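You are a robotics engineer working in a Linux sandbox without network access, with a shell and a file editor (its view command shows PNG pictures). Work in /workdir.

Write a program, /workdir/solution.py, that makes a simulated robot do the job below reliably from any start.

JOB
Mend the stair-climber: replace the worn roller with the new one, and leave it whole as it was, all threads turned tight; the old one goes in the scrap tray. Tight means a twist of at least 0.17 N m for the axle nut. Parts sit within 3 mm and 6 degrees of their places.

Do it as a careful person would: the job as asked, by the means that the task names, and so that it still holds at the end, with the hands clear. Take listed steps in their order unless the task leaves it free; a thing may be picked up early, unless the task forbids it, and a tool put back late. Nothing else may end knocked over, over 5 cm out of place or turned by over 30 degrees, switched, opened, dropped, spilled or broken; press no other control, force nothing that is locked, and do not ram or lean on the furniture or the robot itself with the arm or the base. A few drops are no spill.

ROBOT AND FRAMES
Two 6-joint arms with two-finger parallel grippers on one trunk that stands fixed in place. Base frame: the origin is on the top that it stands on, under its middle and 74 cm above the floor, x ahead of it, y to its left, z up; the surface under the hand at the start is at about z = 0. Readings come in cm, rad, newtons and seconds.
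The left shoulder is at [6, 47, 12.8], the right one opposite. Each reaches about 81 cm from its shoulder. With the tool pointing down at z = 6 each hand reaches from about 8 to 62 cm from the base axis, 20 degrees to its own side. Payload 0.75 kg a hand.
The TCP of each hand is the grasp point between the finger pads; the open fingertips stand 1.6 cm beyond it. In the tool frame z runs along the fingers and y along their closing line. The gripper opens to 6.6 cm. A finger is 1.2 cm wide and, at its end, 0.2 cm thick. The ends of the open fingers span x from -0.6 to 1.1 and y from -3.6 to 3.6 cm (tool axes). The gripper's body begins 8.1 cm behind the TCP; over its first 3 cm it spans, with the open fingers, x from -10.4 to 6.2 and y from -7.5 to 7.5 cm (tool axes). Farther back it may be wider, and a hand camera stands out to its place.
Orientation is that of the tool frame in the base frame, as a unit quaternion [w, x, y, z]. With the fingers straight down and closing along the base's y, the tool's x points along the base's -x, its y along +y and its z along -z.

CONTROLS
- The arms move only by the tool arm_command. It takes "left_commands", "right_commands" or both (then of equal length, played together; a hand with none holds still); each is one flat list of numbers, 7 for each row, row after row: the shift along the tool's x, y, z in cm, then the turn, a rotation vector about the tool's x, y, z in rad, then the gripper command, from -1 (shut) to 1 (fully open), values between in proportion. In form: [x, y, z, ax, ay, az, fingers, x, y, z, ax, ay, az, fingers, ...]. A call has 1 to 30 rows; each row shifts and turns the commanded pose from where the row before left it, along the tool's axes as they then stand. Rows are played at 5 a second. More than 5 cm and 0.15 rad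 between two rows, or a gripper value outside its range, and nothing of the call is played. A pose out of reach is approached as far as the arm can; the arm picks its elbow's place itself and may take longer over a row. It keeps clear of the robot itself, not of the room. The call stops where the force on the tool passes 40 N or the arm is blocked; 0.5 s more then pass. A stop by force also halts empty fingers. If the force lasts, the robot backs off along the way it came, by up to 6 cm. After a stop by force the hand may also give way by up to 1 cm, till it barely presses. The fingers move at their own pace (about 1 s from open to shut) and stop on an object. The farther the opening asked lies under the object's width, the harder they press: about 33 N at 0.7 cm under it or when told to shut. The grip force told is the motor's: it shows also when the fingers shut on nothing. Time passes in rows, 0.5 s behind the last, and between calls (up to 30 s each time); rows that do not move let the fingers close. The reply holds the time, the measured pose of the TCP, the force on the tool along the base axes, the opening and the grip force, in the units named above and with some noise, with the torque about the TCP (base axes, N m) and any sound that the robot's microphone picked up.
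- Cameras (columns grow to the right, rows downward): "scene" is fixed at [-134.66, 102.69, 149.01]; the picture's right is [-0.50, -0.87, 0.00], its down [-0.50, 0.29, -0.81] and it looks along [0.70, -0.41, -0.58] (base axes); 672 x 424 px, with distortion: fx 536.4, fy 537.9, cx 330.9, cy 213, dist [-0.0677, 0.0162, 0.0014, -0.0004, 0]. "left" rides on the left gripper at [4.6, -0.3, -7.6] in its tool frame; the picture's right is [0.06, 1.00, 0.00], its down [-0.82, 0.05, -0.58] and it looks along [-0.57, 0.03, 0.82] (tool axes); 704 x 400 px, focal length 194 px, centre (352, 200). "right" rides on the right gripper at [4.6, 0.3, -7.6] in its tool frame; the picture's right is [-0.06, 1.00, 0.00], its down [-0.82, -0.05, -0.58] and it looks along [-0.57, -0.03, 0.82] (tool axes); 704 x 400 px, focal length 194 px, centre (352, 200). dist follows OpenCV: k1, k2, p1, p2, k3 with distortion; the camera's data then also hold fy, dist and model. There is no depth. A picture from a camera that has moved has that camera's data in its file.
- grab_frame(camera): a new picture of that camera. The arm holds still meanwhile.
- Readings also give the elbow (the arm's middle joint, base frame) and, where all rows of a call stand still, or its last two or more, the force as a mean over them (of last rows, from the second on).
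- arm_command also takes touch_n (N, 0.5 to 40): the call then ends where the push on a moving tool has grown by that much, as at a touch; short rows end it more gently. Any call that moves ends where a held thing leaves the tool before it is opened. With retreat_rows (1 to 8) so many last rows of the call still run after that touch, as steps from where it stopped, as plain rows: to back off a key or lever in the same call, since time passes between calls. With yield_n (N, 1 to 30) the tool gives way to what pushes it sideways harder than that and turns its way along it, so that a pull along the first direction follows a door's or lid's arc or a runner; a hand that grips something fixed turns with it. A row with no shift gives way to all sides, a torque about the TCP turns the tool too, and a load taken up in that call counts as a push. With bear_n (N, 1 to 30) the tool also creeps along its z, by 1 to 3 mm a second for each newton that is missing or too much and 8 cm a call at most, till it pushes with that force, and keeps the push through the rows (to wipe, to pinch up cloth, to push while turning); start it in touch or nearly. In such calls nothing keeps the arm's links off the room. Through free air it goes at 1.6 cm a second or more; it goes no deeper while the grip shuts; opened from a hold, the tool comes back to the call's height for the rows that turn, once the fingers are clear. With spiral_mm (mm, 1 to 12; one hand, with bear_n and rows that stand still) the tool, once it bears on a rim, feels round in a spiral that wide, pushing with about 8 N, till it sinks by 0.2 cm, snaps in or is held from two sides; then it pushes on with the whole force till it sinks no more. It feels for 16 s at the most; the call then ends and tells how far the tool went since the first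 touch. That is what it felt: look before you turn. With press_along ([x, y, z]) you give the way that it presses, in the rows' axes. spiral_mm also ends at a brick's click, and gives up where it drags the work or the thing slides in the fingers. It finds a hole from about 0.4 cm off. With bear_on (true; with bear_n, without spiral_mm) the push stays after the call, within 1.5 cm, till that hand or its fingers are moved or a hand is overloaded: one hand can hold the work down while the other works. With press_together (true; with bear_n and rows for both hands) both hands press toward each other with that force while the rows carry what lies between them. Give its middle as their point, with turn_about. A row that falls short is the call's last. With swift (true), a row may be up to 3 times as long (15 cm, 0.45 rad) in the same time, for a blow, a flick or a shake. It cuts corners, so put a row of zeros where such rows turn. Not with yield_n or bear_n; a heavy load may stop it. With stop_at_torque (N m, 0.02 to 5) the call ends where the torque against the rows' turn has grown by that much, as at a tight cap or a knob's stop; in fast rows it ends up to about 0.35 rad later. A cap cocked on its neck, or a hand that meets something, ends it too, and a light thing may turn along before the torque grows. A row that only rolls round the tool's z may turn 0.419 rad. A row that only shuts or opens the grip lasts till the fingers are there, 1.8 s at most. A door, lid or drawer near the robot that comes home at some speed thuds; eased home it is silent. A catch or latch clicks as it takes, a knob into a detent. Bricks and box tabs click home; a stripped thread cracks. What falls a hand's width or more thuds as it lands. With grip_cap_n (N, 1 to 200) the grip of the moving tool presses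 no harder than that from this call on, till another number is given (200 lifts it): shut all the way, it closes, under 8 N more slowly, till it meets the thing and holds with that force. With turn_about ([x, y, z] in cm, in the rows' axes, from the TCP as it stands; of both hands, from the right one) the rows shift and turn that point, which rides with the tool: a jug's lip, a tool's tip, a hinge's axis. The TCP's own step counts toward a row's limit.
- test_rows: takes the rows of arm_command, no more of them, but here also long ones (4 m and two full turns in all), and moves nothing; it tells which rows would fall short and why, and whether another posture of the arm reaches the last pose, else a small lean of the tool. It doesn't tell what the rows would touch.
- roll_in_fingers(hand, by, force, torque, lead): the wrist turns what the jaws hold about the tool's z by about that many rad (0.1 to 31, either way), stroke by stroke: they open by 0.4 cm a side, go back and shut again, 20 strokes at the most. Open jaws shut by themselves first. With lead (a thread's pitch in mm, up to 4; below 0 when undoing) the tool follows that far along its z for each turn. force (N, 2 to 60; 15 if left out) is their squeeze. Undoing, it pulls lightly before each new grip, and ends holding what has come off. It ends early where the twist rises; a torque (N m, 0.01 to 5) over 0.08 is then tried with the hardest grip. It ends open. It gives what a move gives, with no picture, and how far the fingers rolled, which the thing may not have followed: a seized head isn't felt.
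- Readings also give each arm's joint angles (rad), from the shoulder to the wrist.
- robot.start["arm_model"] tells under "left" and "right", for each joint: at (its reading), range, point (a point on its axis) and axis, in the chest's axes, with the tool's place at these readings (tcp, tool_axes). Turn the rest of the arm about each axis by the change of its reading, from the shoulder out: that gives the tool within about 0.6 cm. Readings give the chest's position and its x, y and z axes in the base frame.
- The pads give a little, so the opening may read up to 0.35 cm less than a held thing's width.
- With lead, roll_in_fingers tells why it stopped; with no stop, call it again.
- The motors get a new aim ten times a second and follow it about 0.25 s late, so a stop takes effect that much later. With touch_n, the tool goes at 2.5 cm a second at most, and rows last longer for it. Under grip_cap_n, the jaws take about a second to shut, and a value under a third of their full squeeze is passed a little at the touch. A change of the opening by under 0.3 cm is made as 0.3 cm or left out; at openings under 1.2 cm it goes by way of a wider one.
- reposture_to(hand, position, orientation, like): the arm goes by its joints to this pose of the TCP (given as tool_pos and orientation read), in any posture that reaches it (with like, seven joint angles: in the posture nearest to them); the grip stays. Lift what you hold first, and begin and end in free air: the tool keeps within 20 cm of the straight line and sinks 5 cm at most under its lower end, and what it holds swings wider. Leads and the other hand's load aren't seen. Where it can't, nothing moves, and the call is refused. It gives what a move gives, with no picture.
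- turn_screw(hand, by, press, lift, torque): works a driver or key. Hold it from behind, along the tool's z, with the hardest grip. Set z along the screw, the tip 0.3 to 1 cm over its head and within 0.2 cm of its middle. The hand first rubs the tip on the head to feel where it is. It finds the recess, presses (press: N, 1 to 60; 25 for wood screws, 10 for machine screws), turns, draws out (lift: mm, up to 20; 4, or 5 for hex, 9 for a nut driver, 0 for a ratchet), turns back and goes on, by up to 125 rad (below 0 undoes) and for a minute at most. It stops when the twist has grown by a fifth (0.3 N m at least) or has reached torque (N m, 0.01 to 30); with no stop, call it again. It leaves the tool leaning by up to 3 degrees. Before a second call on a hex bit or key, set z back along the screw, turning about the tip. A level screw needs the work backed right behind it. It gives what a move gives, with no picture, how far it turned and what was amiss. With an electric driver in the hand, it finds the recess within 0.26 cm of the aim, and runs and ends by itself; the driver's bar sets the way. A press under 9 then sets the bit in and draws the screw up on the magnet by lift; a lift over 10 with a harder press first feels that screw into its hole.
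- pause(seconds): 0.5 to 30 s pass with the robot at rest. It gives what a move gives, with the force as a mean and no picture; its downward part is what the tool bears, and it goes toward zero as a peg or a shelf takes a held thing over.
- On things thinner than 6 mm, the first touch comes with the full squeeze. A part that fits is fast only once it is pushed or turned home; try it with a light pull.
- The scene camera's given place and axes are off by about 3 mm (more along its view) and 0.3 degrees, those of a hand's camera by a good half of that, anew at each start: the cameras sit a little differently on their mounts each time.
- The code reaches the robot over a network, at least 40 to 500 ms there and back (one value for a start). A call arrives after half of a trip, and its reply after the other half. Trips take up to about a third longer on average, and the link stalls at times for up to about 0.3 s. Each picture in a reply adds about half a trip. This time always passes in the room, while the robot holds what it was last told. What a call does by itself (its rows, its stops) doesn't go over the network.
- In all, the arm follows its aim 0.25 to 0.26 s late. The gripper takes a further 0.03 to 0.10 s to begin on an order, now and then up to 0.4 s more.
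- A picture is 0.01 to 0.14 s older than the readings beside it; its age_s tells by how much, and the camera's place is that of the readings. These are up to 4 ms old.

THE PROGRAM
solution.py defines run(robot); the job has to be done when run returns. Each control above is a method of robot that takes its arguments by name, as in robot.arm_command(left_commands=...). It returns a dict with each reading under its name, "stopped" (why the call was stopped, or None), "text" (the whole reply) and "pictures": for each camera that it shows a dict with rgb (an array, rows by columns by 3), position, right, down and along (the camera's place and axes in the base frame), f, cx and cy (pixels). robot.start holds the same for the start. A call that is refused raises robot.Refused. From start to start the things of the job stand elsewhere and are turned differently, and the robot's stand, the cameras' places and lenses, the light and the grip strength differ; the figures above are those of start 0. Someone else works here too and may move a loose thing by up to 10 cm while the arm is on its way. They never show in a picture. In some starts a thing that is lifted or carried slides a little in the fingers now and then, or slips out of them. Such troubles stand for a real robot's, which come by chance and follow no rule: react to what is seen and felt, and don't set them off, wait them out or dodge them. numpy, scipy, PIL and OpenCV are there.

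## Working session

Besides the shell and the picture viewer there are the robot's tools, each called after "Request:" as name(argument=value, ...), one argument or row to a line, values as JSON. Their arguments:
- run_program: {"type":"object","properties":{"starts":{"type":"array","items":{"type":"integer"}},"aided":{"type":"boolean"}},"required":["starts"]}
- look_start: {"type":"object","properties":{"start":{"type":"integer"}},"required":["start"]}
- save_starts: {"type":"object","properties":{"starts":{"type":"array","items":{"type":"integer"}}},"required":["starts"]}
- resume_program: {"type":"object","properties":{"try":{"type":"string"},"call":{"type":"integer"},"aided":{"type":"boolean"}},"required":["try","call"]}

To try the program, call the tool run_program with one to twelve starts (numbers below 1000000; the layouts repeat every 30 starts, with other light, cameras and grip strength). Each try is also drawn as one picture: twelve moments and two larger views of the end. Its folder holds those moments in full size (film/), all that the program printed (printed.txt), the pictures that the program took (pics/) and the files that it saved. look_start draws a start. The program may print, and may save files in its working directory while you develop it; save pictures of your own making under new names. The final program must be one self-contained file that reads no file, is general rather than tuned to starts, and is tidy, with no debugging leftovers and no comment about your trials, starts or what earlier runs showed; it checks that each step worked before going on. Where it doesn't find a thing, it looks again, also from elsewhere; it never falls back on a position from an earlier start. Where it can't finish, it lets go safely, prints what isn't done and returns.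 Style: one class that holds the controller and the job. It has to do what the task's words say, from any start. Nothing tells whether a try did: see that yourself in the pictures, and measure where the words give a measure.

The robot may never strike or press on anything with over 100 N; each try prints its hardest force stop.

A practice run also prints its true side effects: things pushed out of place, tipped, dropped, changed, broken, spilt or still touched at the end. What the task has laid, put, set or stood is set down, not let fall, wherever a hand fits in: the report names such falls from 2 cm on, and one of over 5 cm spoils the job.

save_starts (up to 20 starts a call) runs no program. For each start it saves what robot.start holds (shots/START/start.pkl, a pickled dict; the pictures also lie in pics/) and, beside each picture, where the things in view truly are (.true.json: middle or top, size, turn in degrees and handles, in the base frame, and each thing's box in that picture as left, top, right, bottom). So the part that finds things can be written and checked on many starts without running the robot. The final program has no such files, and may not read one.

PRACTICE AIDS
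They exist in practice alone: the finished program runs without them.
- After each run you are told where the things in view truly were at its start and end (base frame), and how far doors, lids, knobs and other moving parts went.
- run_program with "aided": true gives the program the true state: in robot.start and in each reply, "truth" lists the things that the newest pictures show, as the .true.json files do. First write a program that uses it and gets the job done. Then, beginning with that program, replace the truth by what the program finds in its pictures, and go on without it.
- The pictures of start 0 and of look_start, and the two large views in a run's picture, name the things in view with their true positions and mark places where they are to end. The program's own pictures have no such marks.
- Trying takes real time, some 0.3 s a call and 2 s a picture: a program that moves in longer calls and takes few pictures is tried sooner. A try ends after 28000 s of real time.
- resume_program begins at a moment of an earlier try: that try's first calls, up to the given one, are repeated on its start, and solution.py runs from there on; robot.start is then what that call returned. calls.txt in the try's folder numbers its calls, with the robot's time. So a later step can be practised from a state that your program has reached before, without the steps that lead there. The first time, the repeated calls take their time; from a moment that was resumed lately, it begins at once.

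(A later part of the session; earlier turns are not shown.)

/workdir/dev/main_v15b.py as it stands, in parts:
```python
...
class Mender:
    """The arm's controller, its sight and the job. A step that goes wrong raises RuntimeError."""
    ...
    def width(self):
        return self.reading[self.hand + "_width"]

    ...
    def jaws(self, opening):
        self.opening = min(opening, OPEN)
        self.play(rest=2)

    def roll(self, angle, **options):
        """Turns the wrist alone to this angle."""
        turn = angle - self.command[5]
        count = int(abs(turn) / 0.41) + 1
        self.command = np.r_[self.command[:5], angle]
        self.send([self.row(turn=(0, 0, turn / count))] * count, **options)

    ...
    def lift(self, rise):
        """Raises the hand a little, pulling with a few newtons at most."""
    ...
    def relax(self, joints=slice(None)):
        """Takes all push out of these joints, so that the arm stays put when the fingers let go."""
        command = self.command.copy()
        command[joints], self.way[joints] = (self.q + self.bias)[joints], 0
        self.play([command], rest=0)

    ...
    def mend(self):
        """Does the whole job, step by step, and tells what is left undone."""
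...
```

Request:
run_program(
  starts=[116,113,110,117],
  aided=true,
)

```text
start 116: the program ran to its end; ended at 910 s after 693 calls; force stops 0; side effects: none; picture: runs/037_start116/film.png
truly, at the start (base frame, cm): inner star plate middle [17.8, -10.0, 5.4], turned -90.0 degrees; trolley roller middle [21.7, -10.0, 4.7], turned -90.0 degrees; brass spacer middle [21.7, -10.0, 6.2], turned -90.0 degrees; trolley roller middle [13.9, -5.5, 4.7], turned -90.0 degrees; brass spacer middle [13.9, -5.5, 6.2], turned -90.0 degrees; roller middle [14.8, -24.4, 1.0], turned -82.0 degrees; outer star plate middle [17.8, -10.0, 7.5], turned -90.0 degrees; hub collar middle [16.5, -10.0, 8.7], turned -90.0 degrees; axle nut middle [21.7, -10.0, 8.0], turned -90.0 degrees; axle nut middle [13.9, -5.5, 8.0], turned -90.0 degrees; axle nut middle [13.9, -14.5, 8.0], turned -90.0 degrees; hub cap middle [16.5, -10.0, 10.2], turned -90.0 degrees; worn roller middle [13.9, -14.5, 4.7], turned -90.0 degrees; scrap top [13.7, 16.6, 0.4], turned -69.0 degrees; climber leaflet middle [45.8, -4.2, 13.3], turned -83.0 degrees
truly, at the end (base frame, cm): inner star plate middle [17.7, -10.0, 5.4], turned -92.0 degrees; trolley roller middle [21.6, -10.1, 4.7], turned -92.0 degrees; trolley roller middle [14.0, -5.4, 4.7], turned -92.0 degrees; brass spacer middle [14.0, -5.4, 6.2], turned -92.0 degrees; roller middle [14.8, -24.4, 1.0], turned -82.0 degrees; outer star plate middle [17.8, -10.0, 7.5], turned -92.0 degrees; hub collar middle [5.5, -18.5, 0.5], turned -103.0 degrees; axle nut middle [21.6, -10.1, 8.0], turned -104.0 degrees; axle nut middle [14.0, -5.4, 8.0], turned -108.0 degrees; axle nut middle [13.7, -14.4, 8.0], turned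 -102.0 degrees; hub cap middle [22.9, -21.5, 0.9], turned -108.0 degrees; worn roller middle [13.7, -14.4, 4.7], turned -92.0 degrees; scrap top [13.7, 16.6, 0.4], turned -69.0 degrees; climber leaflet middle [45.8, -4.2, 13.3], turned -83.0 degrees; scrap tray middle [13.7, 16.6, 1.5], turned -69.0 degrees
[('nut0', (-106.0, -92.0)), ('nut0', (-104.0, -92.0)), ('nut0', (-107.0, -92.0)), ('nut0', (-102.0, -92.0)), ('nut0', (-107.0, -92.0)), ('nut0', (-104.0, -92.0)), ('nut1', (-109.0, -92.0)), ('nut1', (-103.0, -92.0)), ('nut1', (-105.0, -92.0)), ('nut1', (-108.0, -92.0)), ('nut1', (-105.0, -92.0)), ('nut1', (-108.0, -92.0)), ('nut2', (-104.0, -92.0)), ('nut2', (-107.0, -92.0)), ('nut2', (-108.0, -92.0)), ('nut2', (-106.0, -92.0)), ('nut2', (-105.0, -92.0)), ('nut2', (-102.0, -92.0))]

start 113: the program ran to its end; ended at 777 s after 726 calls; force stops 0; side effects: none; picture: runs/037_start113/film.png
truly, at the start (base frame, cm): inner star plate middle [22.8, -5.0, 5.4], turned -90.0 degrees; trolley roller middle [26.7, -5.0, 4.7], turned -90.0 degrees; brass spacer middle [26.7, -5.0, 6.2], turned -90.0 degrees; trolley roller middle [18.9, -0.5, 4.7], turned -90.0 degrees; roller middle [6.4, -17.5, 1.0], turned 153.0 degrees; outer star plate middle [22.8, -5.0, 7.5], turned -90.0 degrees; hub collar middle [21.5, -5.0, 8.7], turned -90.0 degrees; axle nut middle [26.7, -5.0, 8.0], turned -90.0 degrees; axle nut middle [18.9, -0.5, 8.0], turned -90.0 degrees; hub cap middle [21.5, -5.0, 10.2], turned -90.0 degrees; worn roller middle [18.9, -9.5, 4.7], turned -90.0 degrees; scrap top [9.6, 18.3, 0.4], turned -57.0 degrees; climber leaflet middle [47.2, -16.1, 13.3], turned -78.0 degrees; scrap tray middle [9.6, 18.3, 1.5], turned -57.0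 degrees
truly, at the end (base frame, cm): inner star plate middle [22.8, -5.0, 5.4], turned -92.0 degrees; trolley roller middle [26.6, -5.1, 4.7], turned -92.0 degrees; brass spacer middle [26.6, -5.1, 6.2], turned -92.0 degrees; trolley roller middle [19.0, -0.4, 4.7], turned -92.0 degrees; roller middle [6.4, -17.5, 1.0], turned 153.0 degrees; outer star plate middle [22.8, -5.0, 7.5], turned -92.0 degrees; hub collar middle [9.6, -25.3, 0.5], turned -80.0 degrees; axle nut middle [26.7, -5.1, 8.0], turned -105.0 degrees; axle nut middle [19.0, -0.3, 8.0], turned -109.0 degrees; axle nut middle [18.7, -9.3, 8.0], turned -107.0 degrees; hub cap middle [13.2, -16.1, 0.9], turned 37.0 degrees; worn roller middle [18.7, -9.4, 4.7], turned -92.0 degrees; scrap top [9.6, 18.3, 0.4], turned -57.0 degrees; climber leaflet middle [47.2, -16.1, 13.3], turned -78.0 degrees; scrap tray middle [9.6, 18.3, 1.5], turned -57.0 degrees
[('nut0', (-105.0, -92.0)), ('nut0', (-104.0, -92.0)), ('nut0', (-102.0, -92.0)), ('nut0', (-104.0, -92.0)), ('nut0', (-102.0, -92.0)), ('nut0', (-105.0, -92.0)), ('nut1', (-106.0, -92.0)), ('nut1', (-105.0, -92.0)), ('nut1', (-109.0, -92.0)), ('nut1', (-107.0, -92.0)), ('nut1', (-108.0, -92.0)), ('nut1', (-109.0, -92.0)), ('nut2', (-104.0, -92.0)), ('nut2', (-105.0, -92.0)), ('nut2', (-103.0, -92.0)), ('nut2', (-104.0, -91.0)), ('nut2', (-110.0, -92.0)), ('nut2', (-107.0, -92.0))]

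start 110: the program ran to its end; ended at 836 s after 703 calls; force stops 0; side effects: none; picture: runs/037_start110/film.png
truly, at the start (base frame, cm): inner star plate middle [27.8, -10.0, 5.4], turned -90.0 degrees; trolley roller middle [31.7, -10.0, 4.7], turned -90.0 degrees; trolley roller middle [23.9, -5.5, 4.7], turned -90.0 degrees; roller middle [22.4, -26.9, 1.0], turned 108.0 degrees; outer star plate middle [27.8, -10.0, 7.5], turned -90.0 degrees; hub collar middle [26.5, -10.0, 8.7], turned -90.0 degrees; axle nut middle [31.7, -10.0, 8.0], turned -90.0 degrees; axle nut middle [23.9, -5.5, 8.0], turned -90.0 degrees; axle nut middle [23.9, -14.5, 8.0], turned -90.0 degrees; hub cap middle [26.5, -10.0, 10.2], turned -90.0 degrees; worn roller middle [23.9, -14.5, 4.7], turned -90.0 degrees; scrap top [18.4, 14.1, 0.4], turned -97.0 degrees; scrap tray middle [18.4, 14.1, 1.5], turned -97.0 degrees; climber leaflet middle [53.7, 0.8, 13.3], turned -74.0 degrees
truly, at the end (base frame, cm): inner star plate middle [27.8, -10.0, 5.4], turned -92.0 degrees; trolley roller middle [31.7, -10.1, 4.7], turned -93.0 degrees; trolley roller middle [24.1, -5.3, 4.7], turned -93.0 degrees; roller middle [22.4, -26.9, 1.0], turned 108.0 degrees; outer star plate middle [27.8, -10.0, 7.5], turned -92.0 degrees; hub collar middle [35.7, -20.2, 0.5], turned -93.0 degrees; axle nut middle [31.7, -10.1, 8.0], turned -102.0 degrees; axle nut middle [24.1, -5.3, 8.0], turned -106.0 degrees; axle nut middle [23.8, -14.3, 8.0], turned -106.0 degrees; hub cap middle [29.8, -23.0, 0.9], turned -151.0 degrees; worn roller middle [23.7, -14.4, 4.7], turned -92.0 degrees; scrap top [18.4, 14.1, 0.4], turned -97.0 degrees; scrap tray middle [18.4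, 14.1, 1.5], turned -97.0 degrees; climber leaflet middle [53.7, 0.8, 13.3], turned -74.0 degrees
[('nut0', (-106.0, -92.0)), ('nut0', (-101.0, -92.0)), ('nut0', (-99.0, -92.0)), ('nut0', (-107.0, -92.0)), ('nut0', (-104.0, -92.0)), ('nut0', (-103.0, -92.0)), ('nut1', (-106.0, -92.0)), ('nut1', (-106.0, -92.0)), ('nut1', (-107.0, -92.0)), ('nut1', (-106.0, -92.0)), ('nut1', (-107.0, -92.0)), ('nut1', (-106.0, -92.0)), ('nut2', (-114.0, -92.0)), ('nut2', (-105.0, -92.0)), ('nut2', (-104.0, -92.0)), ('nut2', (-108.0, -92.0)), ('nut2', (-110.0, -92.0)), ('nut2', (-106.0, -92.0))]

start 117: the program ran to its end; ended at 780 s after 650 calls; force stops 0; side effects: none; picture: runs/037_start117/film.png
truly, at the start (base frame, cm): inner star plate middle [27.8, 0.0, 5.4], turned -90.0 degrees; trolley roller middle [31.7, 0.0, 4.7], turned -90.0 degrees; trolley roller middle [23.9, 4.5, 4.7], turned -90.0 degrees; brass spacer middle [23.9, 4.5, 6.2], turned -90.0 degrees; roller middle [21.1, -20.4, 1.0], turned -76.0 degrees; outer star plate middle [27.8, 0.0, 7.5], turned -90.0 degrees; hub collar middle [26.5, 0.0, 8.7], turned -90.0 degrees; axle nut middle [31.7, 0.0, 8.0], turned -90.0 degrees; axle nut middle [23.9, 4.5, 8.0], turned -90.0 degrees; axle nut middle [23.9, -4.5, 8.0], turned -90.0 degrees; hub cap middle [26.5, 0.0, 10.2], turned -90.0 degrees; worn roller middle [23.9, -4.5, 4.7], turned -90.0 degrees; scrap top [14.1, 20.8, 0.4], turned -118.0 degrees; climber leaflet middle [52.0, 10.3, 13.3], turned -81.0 degrees; scrap tray middle [14.1, 20.8, 1.5], turned -118.0 degrees
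truly, at the end (base frame, cm): inner star plate middle [27.8, 0.0, 5.4], turned -92.0 degrees; trolley roller middle [31.7, -0.1, 4.7], turned -92.0 degrees; trolley roller middle [24.1, 4.7, 4.7], turned -92.0 degrees; brass spacer middle [24.2, 4.7, 6.2], turned -92.0 degrees; roller middle [21.1, -20.4, 1.0], turned -76.0 degrees; brass spacer middle [23.8, -4.3, 6.2], turned -93.0 degrees; outer star plate middle [27.9, 0.0, 7.5], turned -92.0 degrees; hub collar middle [24.8, -13.4, 0.5], turned 143.0 degrees; axle nut middle [31.7, -0.1, 8.0], turned -102.0 degrees; axle nut middle [24.1, 4.7, 8.1], turned -179.0 degrees; axle nut middle [23.8, -4.3, 8.0], turned -108.0 degrees; hub cap middle [18.5, -11.0, 0.9], turned -70.0 degrees; worn roller middle [23.7, -4.3, 4.7], turned -92.0 degrees; scrap top [14.1, 20.8, 0.4], turned -118.0 degrees; scrap tray middle [14.1, 20.8, 1.5], turned -118.0 degrees
nut1 measure failed RuntimeError('the fingers missed the nut')
[('nut0', (-105.0, -92.0)), ('nut0', (-105.0, -92.0)), ('nut0', (-106.0, -92.0)), ('nut0', (-105.0, -92.0)), ('nut0', (-106.0, -92.0)), ('nut0', (-102.0, -92.0)), ('nut1', (-103.0, -92.0)), ('nut1', (-109.0, -92.0)), ('nut2', (-104.0, -92.0)), ('nut2', (-104.0, -92.0)), ('nut2', (-105.0, -92.0)), ('nut2', (-104.0, -92.0)), ('nut2', (-102.0, -92.0)), ('nut2', (-108.0, -92.0))]
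```

```bash
cd /workdir && grep -n grab runs/037_start117/calls.txt | sed -n '30,70p' | tr '\n' ';'; cat > solution.py <<'EOF'
def run(robot):
    print(robot.start["text"])
    robot.grab_frame(camera="right")
EOF
```

```text
247:247 313.0 s grab_frame;252:252 318.1 s grab_frame;279:279 348.1 s grab_frame;308:308 381.9 s grab_frame;313:313 391.9 s grab_frame;321:321 400.2 s grab_frame;358:358 442.5 s grab_frame;396:396 481.8 s grab_frame;400:400 489.3 s grab_frame;409:409 498.6 s grab_frame;428:428 529.3 s grab_frame;434:434 535.5 s grab_frame;469:469 573.8 s grab_frame;500:500 608.8 s grab_frame;504:504 617.1 s grab_frame;510:510 623.1 s grab_frame;541:541 656.2 s grab_frame;576:576 693.3 s grab_frame;580:580 699.8 s grab_frame;585:585 704.7 s grab_frame;617:617 738.1 s grab_frame;647:647 770.1 s grab_frame;
```

```bash
cd /workdir && sed -n '409,428p' runs/037_start117/calls.txt | tr '\n' ';'; ls runs/037_start117/pics | grep png | tr '\n' ' '
```

```text
409 498.6 s grab_frame;410 499.7 s arm_command;411 500.9 s arm_command;412 502.4 s arm_command;413 503.3 s arm_command;414 505.4 s arm_command;415 506.6 s arm_command;416 509.9 s arm_command;417 510.8 s arm_command;418 512.1 s arm_command;419 513.5 s arm_command;420 514.4 s arm_command;421 515.6 s arm_command;422 517.0 s arm_command;423 517.9 s arm_command;424 519.2 s arm_command;425 521.1 s arm_command;426 522.5 s arm_command;427 529.1 s arm_command;428 529.3 s grab_frame;000_left.png 000_right.png 000_scene.png 004_right.png 006_right.png 009_right.png 011_right.png 014_right.png 016_right.png 019_right.png 021_right.png 024_right.png 027_right.png 038_right.png 044_right.png 048_right.png 055_right.png 059_right.png 074_right.png 079_right.png 084_right.png 089_right.png 094_right.png 107_right.png 112_right.png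 117_right.png 152_right.png 190_right.png 195_right.png 202_right.png 240_right.png 279_right.png 283_right.png 289_right.png 317_right.png 348_right.png 353_right.png 362_right.png 401_right.png 440_right.png 445_right.png 454_right.png 474_right.png 480_right.png 517_right.png 549_right.png 553_right.png 559_right.png 591_right.png 627_right.png 631_right.png 636_right.png 669_right.png 700_right.png 
```

Request:
resume_program(
  try="037_start117",
  call=422,
  aided=true,
)

```text
start 117: the program ran to its end; ended at 517 s after 1 calls; force stops 0; side effects: none; picture: runs/038_start117/film.png
truly, at the start (base frame, cm): inner star plate middle [27.8, 0.0, 5.4], turned -90.0 degrees; trolley roller middle [31.7, 0.0, 4.7], turned -90.0 degrees; trolley roller middle [23.9, 4.5, 4.7], turned -90.0 degrees; brass spacer middle [23.9, 4.5, 6.2], turned -90.0 degrees; roller middle [21.1, -20.4, 1.0], turned -76.0 degrees; outer star plate middle [27.8, 0.0, 7.5], turned -90.0 degrees; hub collar middle [26.5, 0.0, 8.7], turned -90.0 degrees; axle nut middle [31.7, 0.0, 8.0], turned -90.0 degrees; axle nut middle [23.9, 4.5, 8.0], turned -90.0 degrees; axle nut middle [23.9, -4.5, 8.0], turned -90.0 degrees; hub cap middle [26.5, 0.0, 10.2], turned -90.0 degrees; worn roller middle [23.9, -4.5, 4.7], turned -90.0 degrees; scrap top [14.1, 20.8, 0.4], turned -118.0 degrees; climber leaflet middle [52.0, 10.3, 13.3], turned -81.0 degrees; scrap tray middle [14.1, 20.8, 1.5], turned -118.0 degrees
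truly, at the end (base frame, cm): inner star plate middle [27.8, 0.1, 5.4], turned -90.0 degrees; trolley roller middle [31.6, 0.1, 4.7], turned -90.0 degrees; brass spacer middle [31.7, 0.1, 6.2], turned -91.0 degrees; trolley roller middle [23.9, 4.6, 4.7], turned -91.0 degrees; brass spacer middle [23.9, 4.6, 6.2], turned -91.0 degrees; roller middle [21.1, -20.4, 1.0], turned -76.0 degrees; outer star plate middle [27.8, 0.1, 7.5], turned -90.0 degrees; hub collar middle [24.8, -13.4, 0.5], turned 143.0 degrees; axle nut middle [31.7, 0.0, 8.0], turned -100.0 degrees; axle nut middle [23.9, 4.6, 8.1], turned -177.0 degrees; axle nut middle [23.9, -4.4, 8.0], turned -90.0 degrees; hub cap middle [18.5, -11.0, 0.9], turned -70.0 degrees; worn roller middle [23.9, -4.4, 4.7], turned -91.0 degrees; scrap top [14.1, 20.8, 0.4], turned -118.0 degrees; scrap tray middle [14.1, 20.8, 1.5], turned -118.0 degrees; climber leaflet middle [52.0, 10.3, 13.3], turned -81.0 degrees
clock: 517.0
left_tool_pos: [23.59, 47.12, 26.07]
left_orientation: [0.004, 0.002, 1.0, -0.008]
left_wrist_force: [-0.3, -0.5, -0.1]
left_mean force: [0.24, 0.02, 0.09]
left_torque: [0.01, 0.0, 0.0]
left_width: 6.6
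left_finger_force: 0.1
left_joint angles: [-0.024, -0.602, 0.0, 2.002, 0.016, 1.737, -0.024]
left_elbow: [-6.07, 46.7, 40.89]
right_tool_pos: [23.76, 5.89, 10.44]
right_orientation: [0.006, 0.879, 0.474, 0.045]
right_wrist_force: [-0.9, -2.5, -2.4]
right_mean force: [0.03, 1.33, -1.69]
right_torque: [0.21, -0.18, -0.01]
right_width: 0.0
right_finger_force: 23.3
right_joint angles: [1.272, 0.742, 0.0, 0.848, -0.073, 1.496, -2.855]
right_elbow: [13.19, -23.41, 30.9]
right joints allow a turn about the tool's z of: [5.76, -0.175]
chest position: [-0.0, 0.0, 12.81]
chest axes: [[1.0, 0.0, 0.0], [0.0, 1.0, 0.0], [0.0, 0.0, 1.0]]
```

```bash
cd /workdir && cp dev/main_v14.py solution.py; grep -l "missed the nut" runs/*/printed.txt | while read f; do echo "$f: $(grep -c . $f) | $(grep 'missed the nut' $f | head -2 | tr '\n' '|') => $(tail -1 $f)"; done; sed -n 944,965p dev/main_v15.py
```

```text
runs/023_start10/printed.txt: 5 | take off the nut0: the fingers missed the nut| => The stair-climber is mended.
runs/025_start10/printed.txt: 8 | put on the nut0: the fingers missed the nut|put on the nut0: the fingers missed the nut| => Not done: put on the nut0, put on the nut1, put on the nut2, square up the star, put on the collar, put on the cap
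runs/026_start40/printed.txt: 2 | take off the nut1: the fingers missed the nut| => The stair-climber is mended.
runs/037_start117/printed.txt: 2 | nut1 measure failed RuntimeError('the fingers missed the nut')| => [('nut0', (-105.0, -92.0)), ('nut0', (-105.0, -92.0)), ('nut0', (-106.0, -92.0)), ('nut0', (-105.0, -92.0)), ('nut0', (-106.0, -92.0)), ('nut0', (-102.0, -92.0)), ('nut1', (-103.0, -92.0)), ('nut1', (-109.0, -92.0)), ('nut2', (-104.0, -92.0)), ('nut2', (-104.0, -92.0)), ('nut2', (-105.0, -92.0)), ('nut2', (-104.0, -92.0)), ('nut2', (-102.0, -92.0)), ('nut2', (-108.0, -92.0))]
        if not found:
            raise RuntimeError(f"the {name} is not to be seen")
        self.loose[name] = found[0]

    def on_pin(self, name):
        """Looks whether a part sits on its pin; tells how high over its seat, or None."""
        part = PARTS[kind_of(name)]
        self.mounted.discard(name)
        self.jaws(OPEN)
        self.travel(raised(self.grasp(name, self.site @ self.seat(name), self.seat_yaw(name)), 5))
        view = self.snap()
        self.sight(view)
        seat = self.site @ self.seat(name)
        fit = max((self.fit(view, self.shapes(name), raised(seat, height), [0.08, 0.08, 0.3, 0.08, 0.08, 0.05])
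                   for height in np.arange(0, part.pin - part.seat + 0.3, 0.4)), key=lambda fit: fit.share)
        miss = (inv(seat) @ fit.pose)[:3, 3]
        if fit.share < 0.55 or np.hypot(*miss[:2]) > 0.4 or not self.shows_top(view, name, fit.pose):
            return None
        self.mounted.add(name)
        return max(miss[2], 0)

    def look(self, learn=False):
```

```bash
cd /workdir && cp dev/main_v15b.py dev/main.py && sed -n 1593,1650p dev/main.py && cat > dev/miss_tail.py <<'EOF'


# ======================= forced misses (not part of the final program)
import sys as _sys
def run(robot):
    m = Mender(robot)
    stroke0, stages = Mender.stroke, [8, 20, 33]
    k = int(robot.start["right_tool_pos"][0] * 100) % 3
    due = dict(zip(("nut0", "nut1", "nut2"), stages[k:] + stages[:k]))
    def stroke(self, name, start, end, **o):
        if _sys._getframe(1).f_code.co_name == "tighten" and name in due and self.thread[name] > due[name] - 4:
            print("forced miss", name, round(self.thread[name], 1))
            del due[name]
            self.jaws(3.4)
            self.lift(1.4)
            self.relax(joints=1)
            self.roll(start)
            self.jaws(0)
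            if abs(self.width() - 2.3) > 0.3:
                raise RuntimeError("the fingers missed the nut")
            return self.roll(end, **o)
        return stroke0(self, name, start, end, **o)
    Mender.stroke = stroke
    m.mend()
EOF
cat dev/main.py dev/miss_tail.py > solution.py && python -m py_compile solution.py && echo ok
```

```text
    def screw_on(self, name):
        """Sets the held nut on its stud and turns it till it is tight."""
        point = self.over_seat(0.6, 0)[:3, 3]
        low, high = self.stroke_range(point)
        self.line_up(self.bearing(point) - low)
        if not self.touch_down(0.8):
            raise RuntimeError("the stud was not felt")
        self.roll(high)
        self.look()
        miss = inv(self.site @ self.seat(name)) @ self.tool_pose() @ self.held.pose
        if np.hypot(*miss[:2, 3]) > 0.28:
            self.roll(low)
            raise RuntimeError("the nut did not catch")
        self.let_go()
        excess = self.tool_pose()[2, 3] - TIP - PARTS["nut"].seat - 0.9
        if excess > 0.2:
            self.glide(raised(self.tool_pose(), -excess))
            self.relax()
        self.thread[name] = high - low
        self.tighten(name, low, high)

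    def tighten(self, name, low, high):
        """Runs a nut down in long strokes between these angles of the wrist, and in short steps at the end."""
        thread, free = self.thread, [0.03]
        while thread[name] < THREAD - 4:
            sweep = min(high - low, THREAD - 3.9 - thread[name])
            self.stroke(name, low, low + sweep, stop_at_torque=0.2)
            if self.reading["stopped"]:
                break
            free.append(self.twist())
            thread[name] += sweep
        turned, snug, twist = thread[name], None, 0.0
        while turned < THREAD + 25:
            if self.command[5] > high - 0.25:
                self.stroke(name, low, low + 0.1)
            step = 0.25 if snug is None else 0.08
            self.roll(self.command[5] + step)
            turned += step
            thread[name] = min(turned, THREAD)
            last, twist = twist, self.twist() - np.median(free)
            borne = (last + twist) / 2      # one reading alone is too noisy
            if twist < 0.1:
                snug = None
                free.append(self.twist())
            elif snug is None:
                snug = turned
            if borne > TWIST or (snug and turned > snug + 0.9 and borne > 0.25):
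                self.relax()
                self.jaws(3.6)
                if turned < THREAD - 12:
                    raise RuntimeError("the nut is cocked")
                self.tight.add(name)
                return
        raise RuntimeError("the nut does not get tight")

    # ----------------------------------------------------------------------- job

    def may_stay(self, name):
ok
```

Request:
run_program(
  starts=[117,116,113],
)

```text
start 117: the program ran to its end; ended at 1632 s after 1102 calls; force stops 0; side effects: none; picture: runs/039_start117/film.png
truly, at the start (base frame, cm): inner star plate middle [27.8, 0.0, 5.4], turned -90.0 degrees; trolley roller middle [31.7, 0.0, 4.7], turned -90.0 degrees; trolley roller middle [23.9, 4.5, 4.7], turned -90.0 degrees; brass spacer middle [23.9, 4.5, 6.2], turned -90.0 degrees; roller middle [21.1, -20.4, 1.0], turned -76.0 degrees; outer star plate middle [27.8, 0.0, 7.5], turned -90.0 degrees; hub collar middle [26.5, 0.0, 8.7], turned -90.0 degrees; axle nut middle [31.7, 0.0, 8.0], turned -90.0 degrees; axle nut middle [23.9, 4.5, 8.0], turned -90.0 degrees; axle nut middle [23.9, -4.5, 8.0], turned -90.0 degrees; hub cap middle [26.5, 0.0, 10.2], turned -90.0 degrees; worn roller middle [23.9, -4.5, 4.7], turned -90.0 degrees; scrap top [14.1, 20.8, 0.4], turned -118.0 degrees; climber leaflet middle [52.0, 10.3, 13.3], turned -81.0 degrees; scrap tray middle [14.1, 20.8, 1.5], turned -118.0 degrees
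truly, at the end (base frame, cm): inner star plate middle [27.7, 0.0, 5.4], turned -90.0 degrees; trolley roller middle [31.7, 0.0, 4.7], turned -90.0 degrees; trolley roller middle [23.8, 4.5, 4.7], turned -87.0 degrees; brass spacer middle [23.8, 4.5, 6.2], turned -100.0 degrees; roller middle [23.8, -4.5, 4.7], turned -71.0 degrees; brass spacer middle [23.8, -4.5, 6.2], turned -138.0 degrees; outer star plate middle [27.8, 0.0, 7.5], turned -90.0 degrees; hub collar middle [26.4, 0.0, 8.7], turned -94.0 degrees; axle nut middle [31.6, 0.0, 8.0], turned -109.0 degrees; axle nut middle [23.8, 4.5, 8.0], turned -150.0 degrees; axle nut middle [23.8, -4.5, 8.0], turned -125.0 degrees; hub cap middle [26.5, 0.0, 10.2], turned -90.0 degrees; worn roller middle [12.4, 17.9, 1.4], turned -63.0 degrees; scrap top [14.1, 20.8, 0.4], turned -118.0 degrees; scrap tray middle [14.1, 20.8, 1.5], turned -118.0 degrees
forced miss nut0 34.1
put on the nut0: the fingers missed the nut
forced miss nut1 5.7
put on the nut1: the fingers missed the nut
forced miss nut2 17.1
put on the nut2: the fingers missed the nut
The stair-climber is mended.

start 116: the program ran to its end; ended at 1719 s after 1063 calls; force stops 0; side effects: none; picture: runs/039_start116/film.png
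truly, at the start (base frame, cm): inner star plate middle [17.8, -10.0, 5.4], turned -90.0 degrees; trolley roller middle [21.7, -10.0, 4.7], turned -90.0 degrees; brass spacer middle [21.7, -10.0, 6.2], turned -90.0 degrees; trolley roller middle [13.9, -5.5, 4.7], turned -90.0 degrees; brass spacer middle [13.9, -5.5, 6.2], turned -90.0 degrees; roller middle [14.8, -24.4, 1.0], turned -82.0 degrees; outer star plate middle [17.8, -10.0, 7.5], turned -90.0 degrees; hub collar middle [16.5, -10.0, 8.7], turned -90.0 degrees; axle nut middle [21.7, -10.0, 8.0], turned -90.0 degrees; axle nut middle [13.9, -5.5, 8.0], turned -90.0 degrees; axle nut middle [13.9, -14.5, 8.0], turned -90.0 degrees; hub cap middle [16.5, -10.0, 10.2], turned -90.0 degrees; worn roller middle [13.9, -14.5, 4.7], turned -90.0 degrees; scrap top [13.7, 16.6, 0.4], turned -69.0 degrees; climber leaflet middle [45.8, -4.2, 13.3], turned -83.0 degrees
truly, at the end (base frame, cm): inner star plate middle [17.8, -9.9, 5.4], turned -90.0 degrees; trolley roller middle [21.7, -9.9, 4.7], turned -92.0 degrees; trolley roller middle [13.9, -5.4, 4.7], turned -89.0 degrees; brass spacer middle [13.9, -5.5, 6.2], turned -81.0 degrees; roller middle [13.9, -14.4, 4.7], turned -47.0 degrees; outer star plate middle [17.8, -9.9, 7.5], turned -90.0 degrees; hub collar middle [16.4, -10.0, 8.7], turned -91.0 degrees; axle nut middle [21.7, -9.9, 8.0], turned -120.0 degrees; axle nut middle [13.9, -5.4, 8.0], turned -24.0 degrees; axle nut middle [13.9, -14.5, 8.0], turned -128.0 degrees; hub cap middle [16.5, -10.0, 10.2], turned -92.0 degrees; worn roller middle [13.8, 16.5, 1.4], turned -68.0 degrees; scrap top [13.7, 16.6, 0.4], turned -69.0 degrees; climber leaflet middle [45.8, -4.2, 13.3], turned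 -83.0 degrees; scrap tray middle [13.7, 16.6, 1.5], turned -69.0 degrees
forced miss nut0 17.1
put on the nut0: the fingers missed the nut
forced miss nut1 34.1
put on the nut1: the fingers missed the nut
forced miss nut2 5.7
put on the nut2: the fingers missed the nut
The stair-climber is mended.

start 113: the program ran to its end; ended at 1500 s after 1110 calls; force stops 0; side effects: none; picture: runs/039_start113/film.png
truly, at the start (base frame, cm): inner star plate middle [22.8, -5.0, 5.4], turned -90.0 degrees; trolley roller middle [26.7, -5.0, 4.7], turned -90.0 degrees; brass spacer middle [26.7, -5.0, 6.2], turned -90.0 degrees; trolley roller middle [18.9, -0.5, 4.7], turned -90.0 degrees; roller middle [6.4, -17.5, 1.0], turned 153.0 degrees; outer star plate middle [22.8, -5.0, 7.5], turned -90.0 degrees; hub collar middle [21.5, -5.0, 8.7], turned -90.0 degrees; axle nut middle [26.7, -5.0, 8.0], turned -90.0 degrees; axle nut middle [18.9, -0.5, 8.0], turned -90.0 degrees; hub cap middle [21.5, -5.0, 10.2], turned -90.0 degrees; worn roller middle [18.9, -9.5, 4.7], turned -90.0 degrees; scrap top [9.6, 18.3, 0.4], turned -57.0 degrees; climber leaflet middle [47.2, -16.1, 13.3], turned -78.0 degrees; scrap tray middle [9.6, 18.3, 1.5], turned -57.0 degrees
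truly, at the end (base frame, cm): inner star plate middle [22.8, -4.9, 5.4], turned -90.0 degrees; trolley roller middle [26.7, -5.0, 4.7], turned -90.0 degrees; brass spacer middle [26.7, -5.0, 6.2], turned -92.0 degrees; trolley roller middle [18.9, -0.5, 4.7], turned -92.0 degrees; roller middle [18.9, -9.5, 4.7], turned 151.0 degrees; outer star plate middle [22.8, -4.9, 7.5], turned -90.0 degrees; hub collar middle [21.4, -5.0, 8.7], turned -93.0 degrees; axle nut middle [26.7, -4.9, 8.0], turned -119.0 degrees; axle nut middle [18.9, -0.4, 8.0], turned -170.0 degrees; axle nut middle [18.9, -9.4, 8.0], turned -88.0 degrees; hub cap middle [21.5, -5.0, 10.2], turned -89.0 degrees; worn roller middle [9.6, 17.9, 1.4], turned -65.0 degrees; scrap top [9.6, 18.3, 0.4], turned -57.0 degrees; climber leaflet middle [47.2, -16.1, 13.3], turned -78.0 degrees; scrap tray middle [9.6, 18.3, 1.5], turned -57.0 degrees
forced miss nut0 34.1
put on the nut0: the fingers missed the nut
forced miss nut1 5.7
put on the nut1: the fingers missed the nut
put on the nut2: the nut2 is not where it was seen
forced miss nut2 17.1
put on the nut2: the fingers missed the nut
The stair-climber is mended.
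```

```bash
cd /workdir && cp dev/main.py dev/main_v16.py && cp dev/main_v16.py solution.py && python -m py_compile solution.py && diff dev/main_v14.py solution.py; grep -n "open(\|pickle\|truth\|import " solution.py; awk 'length>120' solution.py | wc -l
```

```text
25c25
< TWIST = 0.29                                                    # N m for the nuts, well above the 0.17 asked
---
> TWIST = 0.31                                                    # N m for the nuts, well above the 0.17 asked
1610a1611,1615
>         self.thread[name] = high - low
>         self.tighten(name, low, high)
> 
>     def tighten(self, name, low, high):
>         """Runs a nut down in long strokes between these angles of the wrist, and in short steps at the end."""
1612d1616
<         thread[name] = high - low
1620c1624
<         turned, snug = thread[name], None
---
>         turned, snug, twist = thread[name], None, 0.0
1628c1632,1633
<             twist = self.twist() - np.median(free)
---
>             last, twist = twist, self.twist() - np.median(free)
>             borne = (last + twist) / 2      # one reading alone is too noisy
1634c1639
<             if twist > TWIST or (snug and turned > snug + 0.7 and twist > 0.2):
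---
>             if borne > TWIST or (snug and turned > snug + 0.9 and borne > 0.25):
7:import re
8:from functools import partial
9:from types import SimpleNamespace as Data
11:import cv2
12:import numpy as np
13:from scipy import ndimage
14:from scipy.spatial import Delaunay, cKDTree
15:from scipy.spatial.transform import Rotation
0
```

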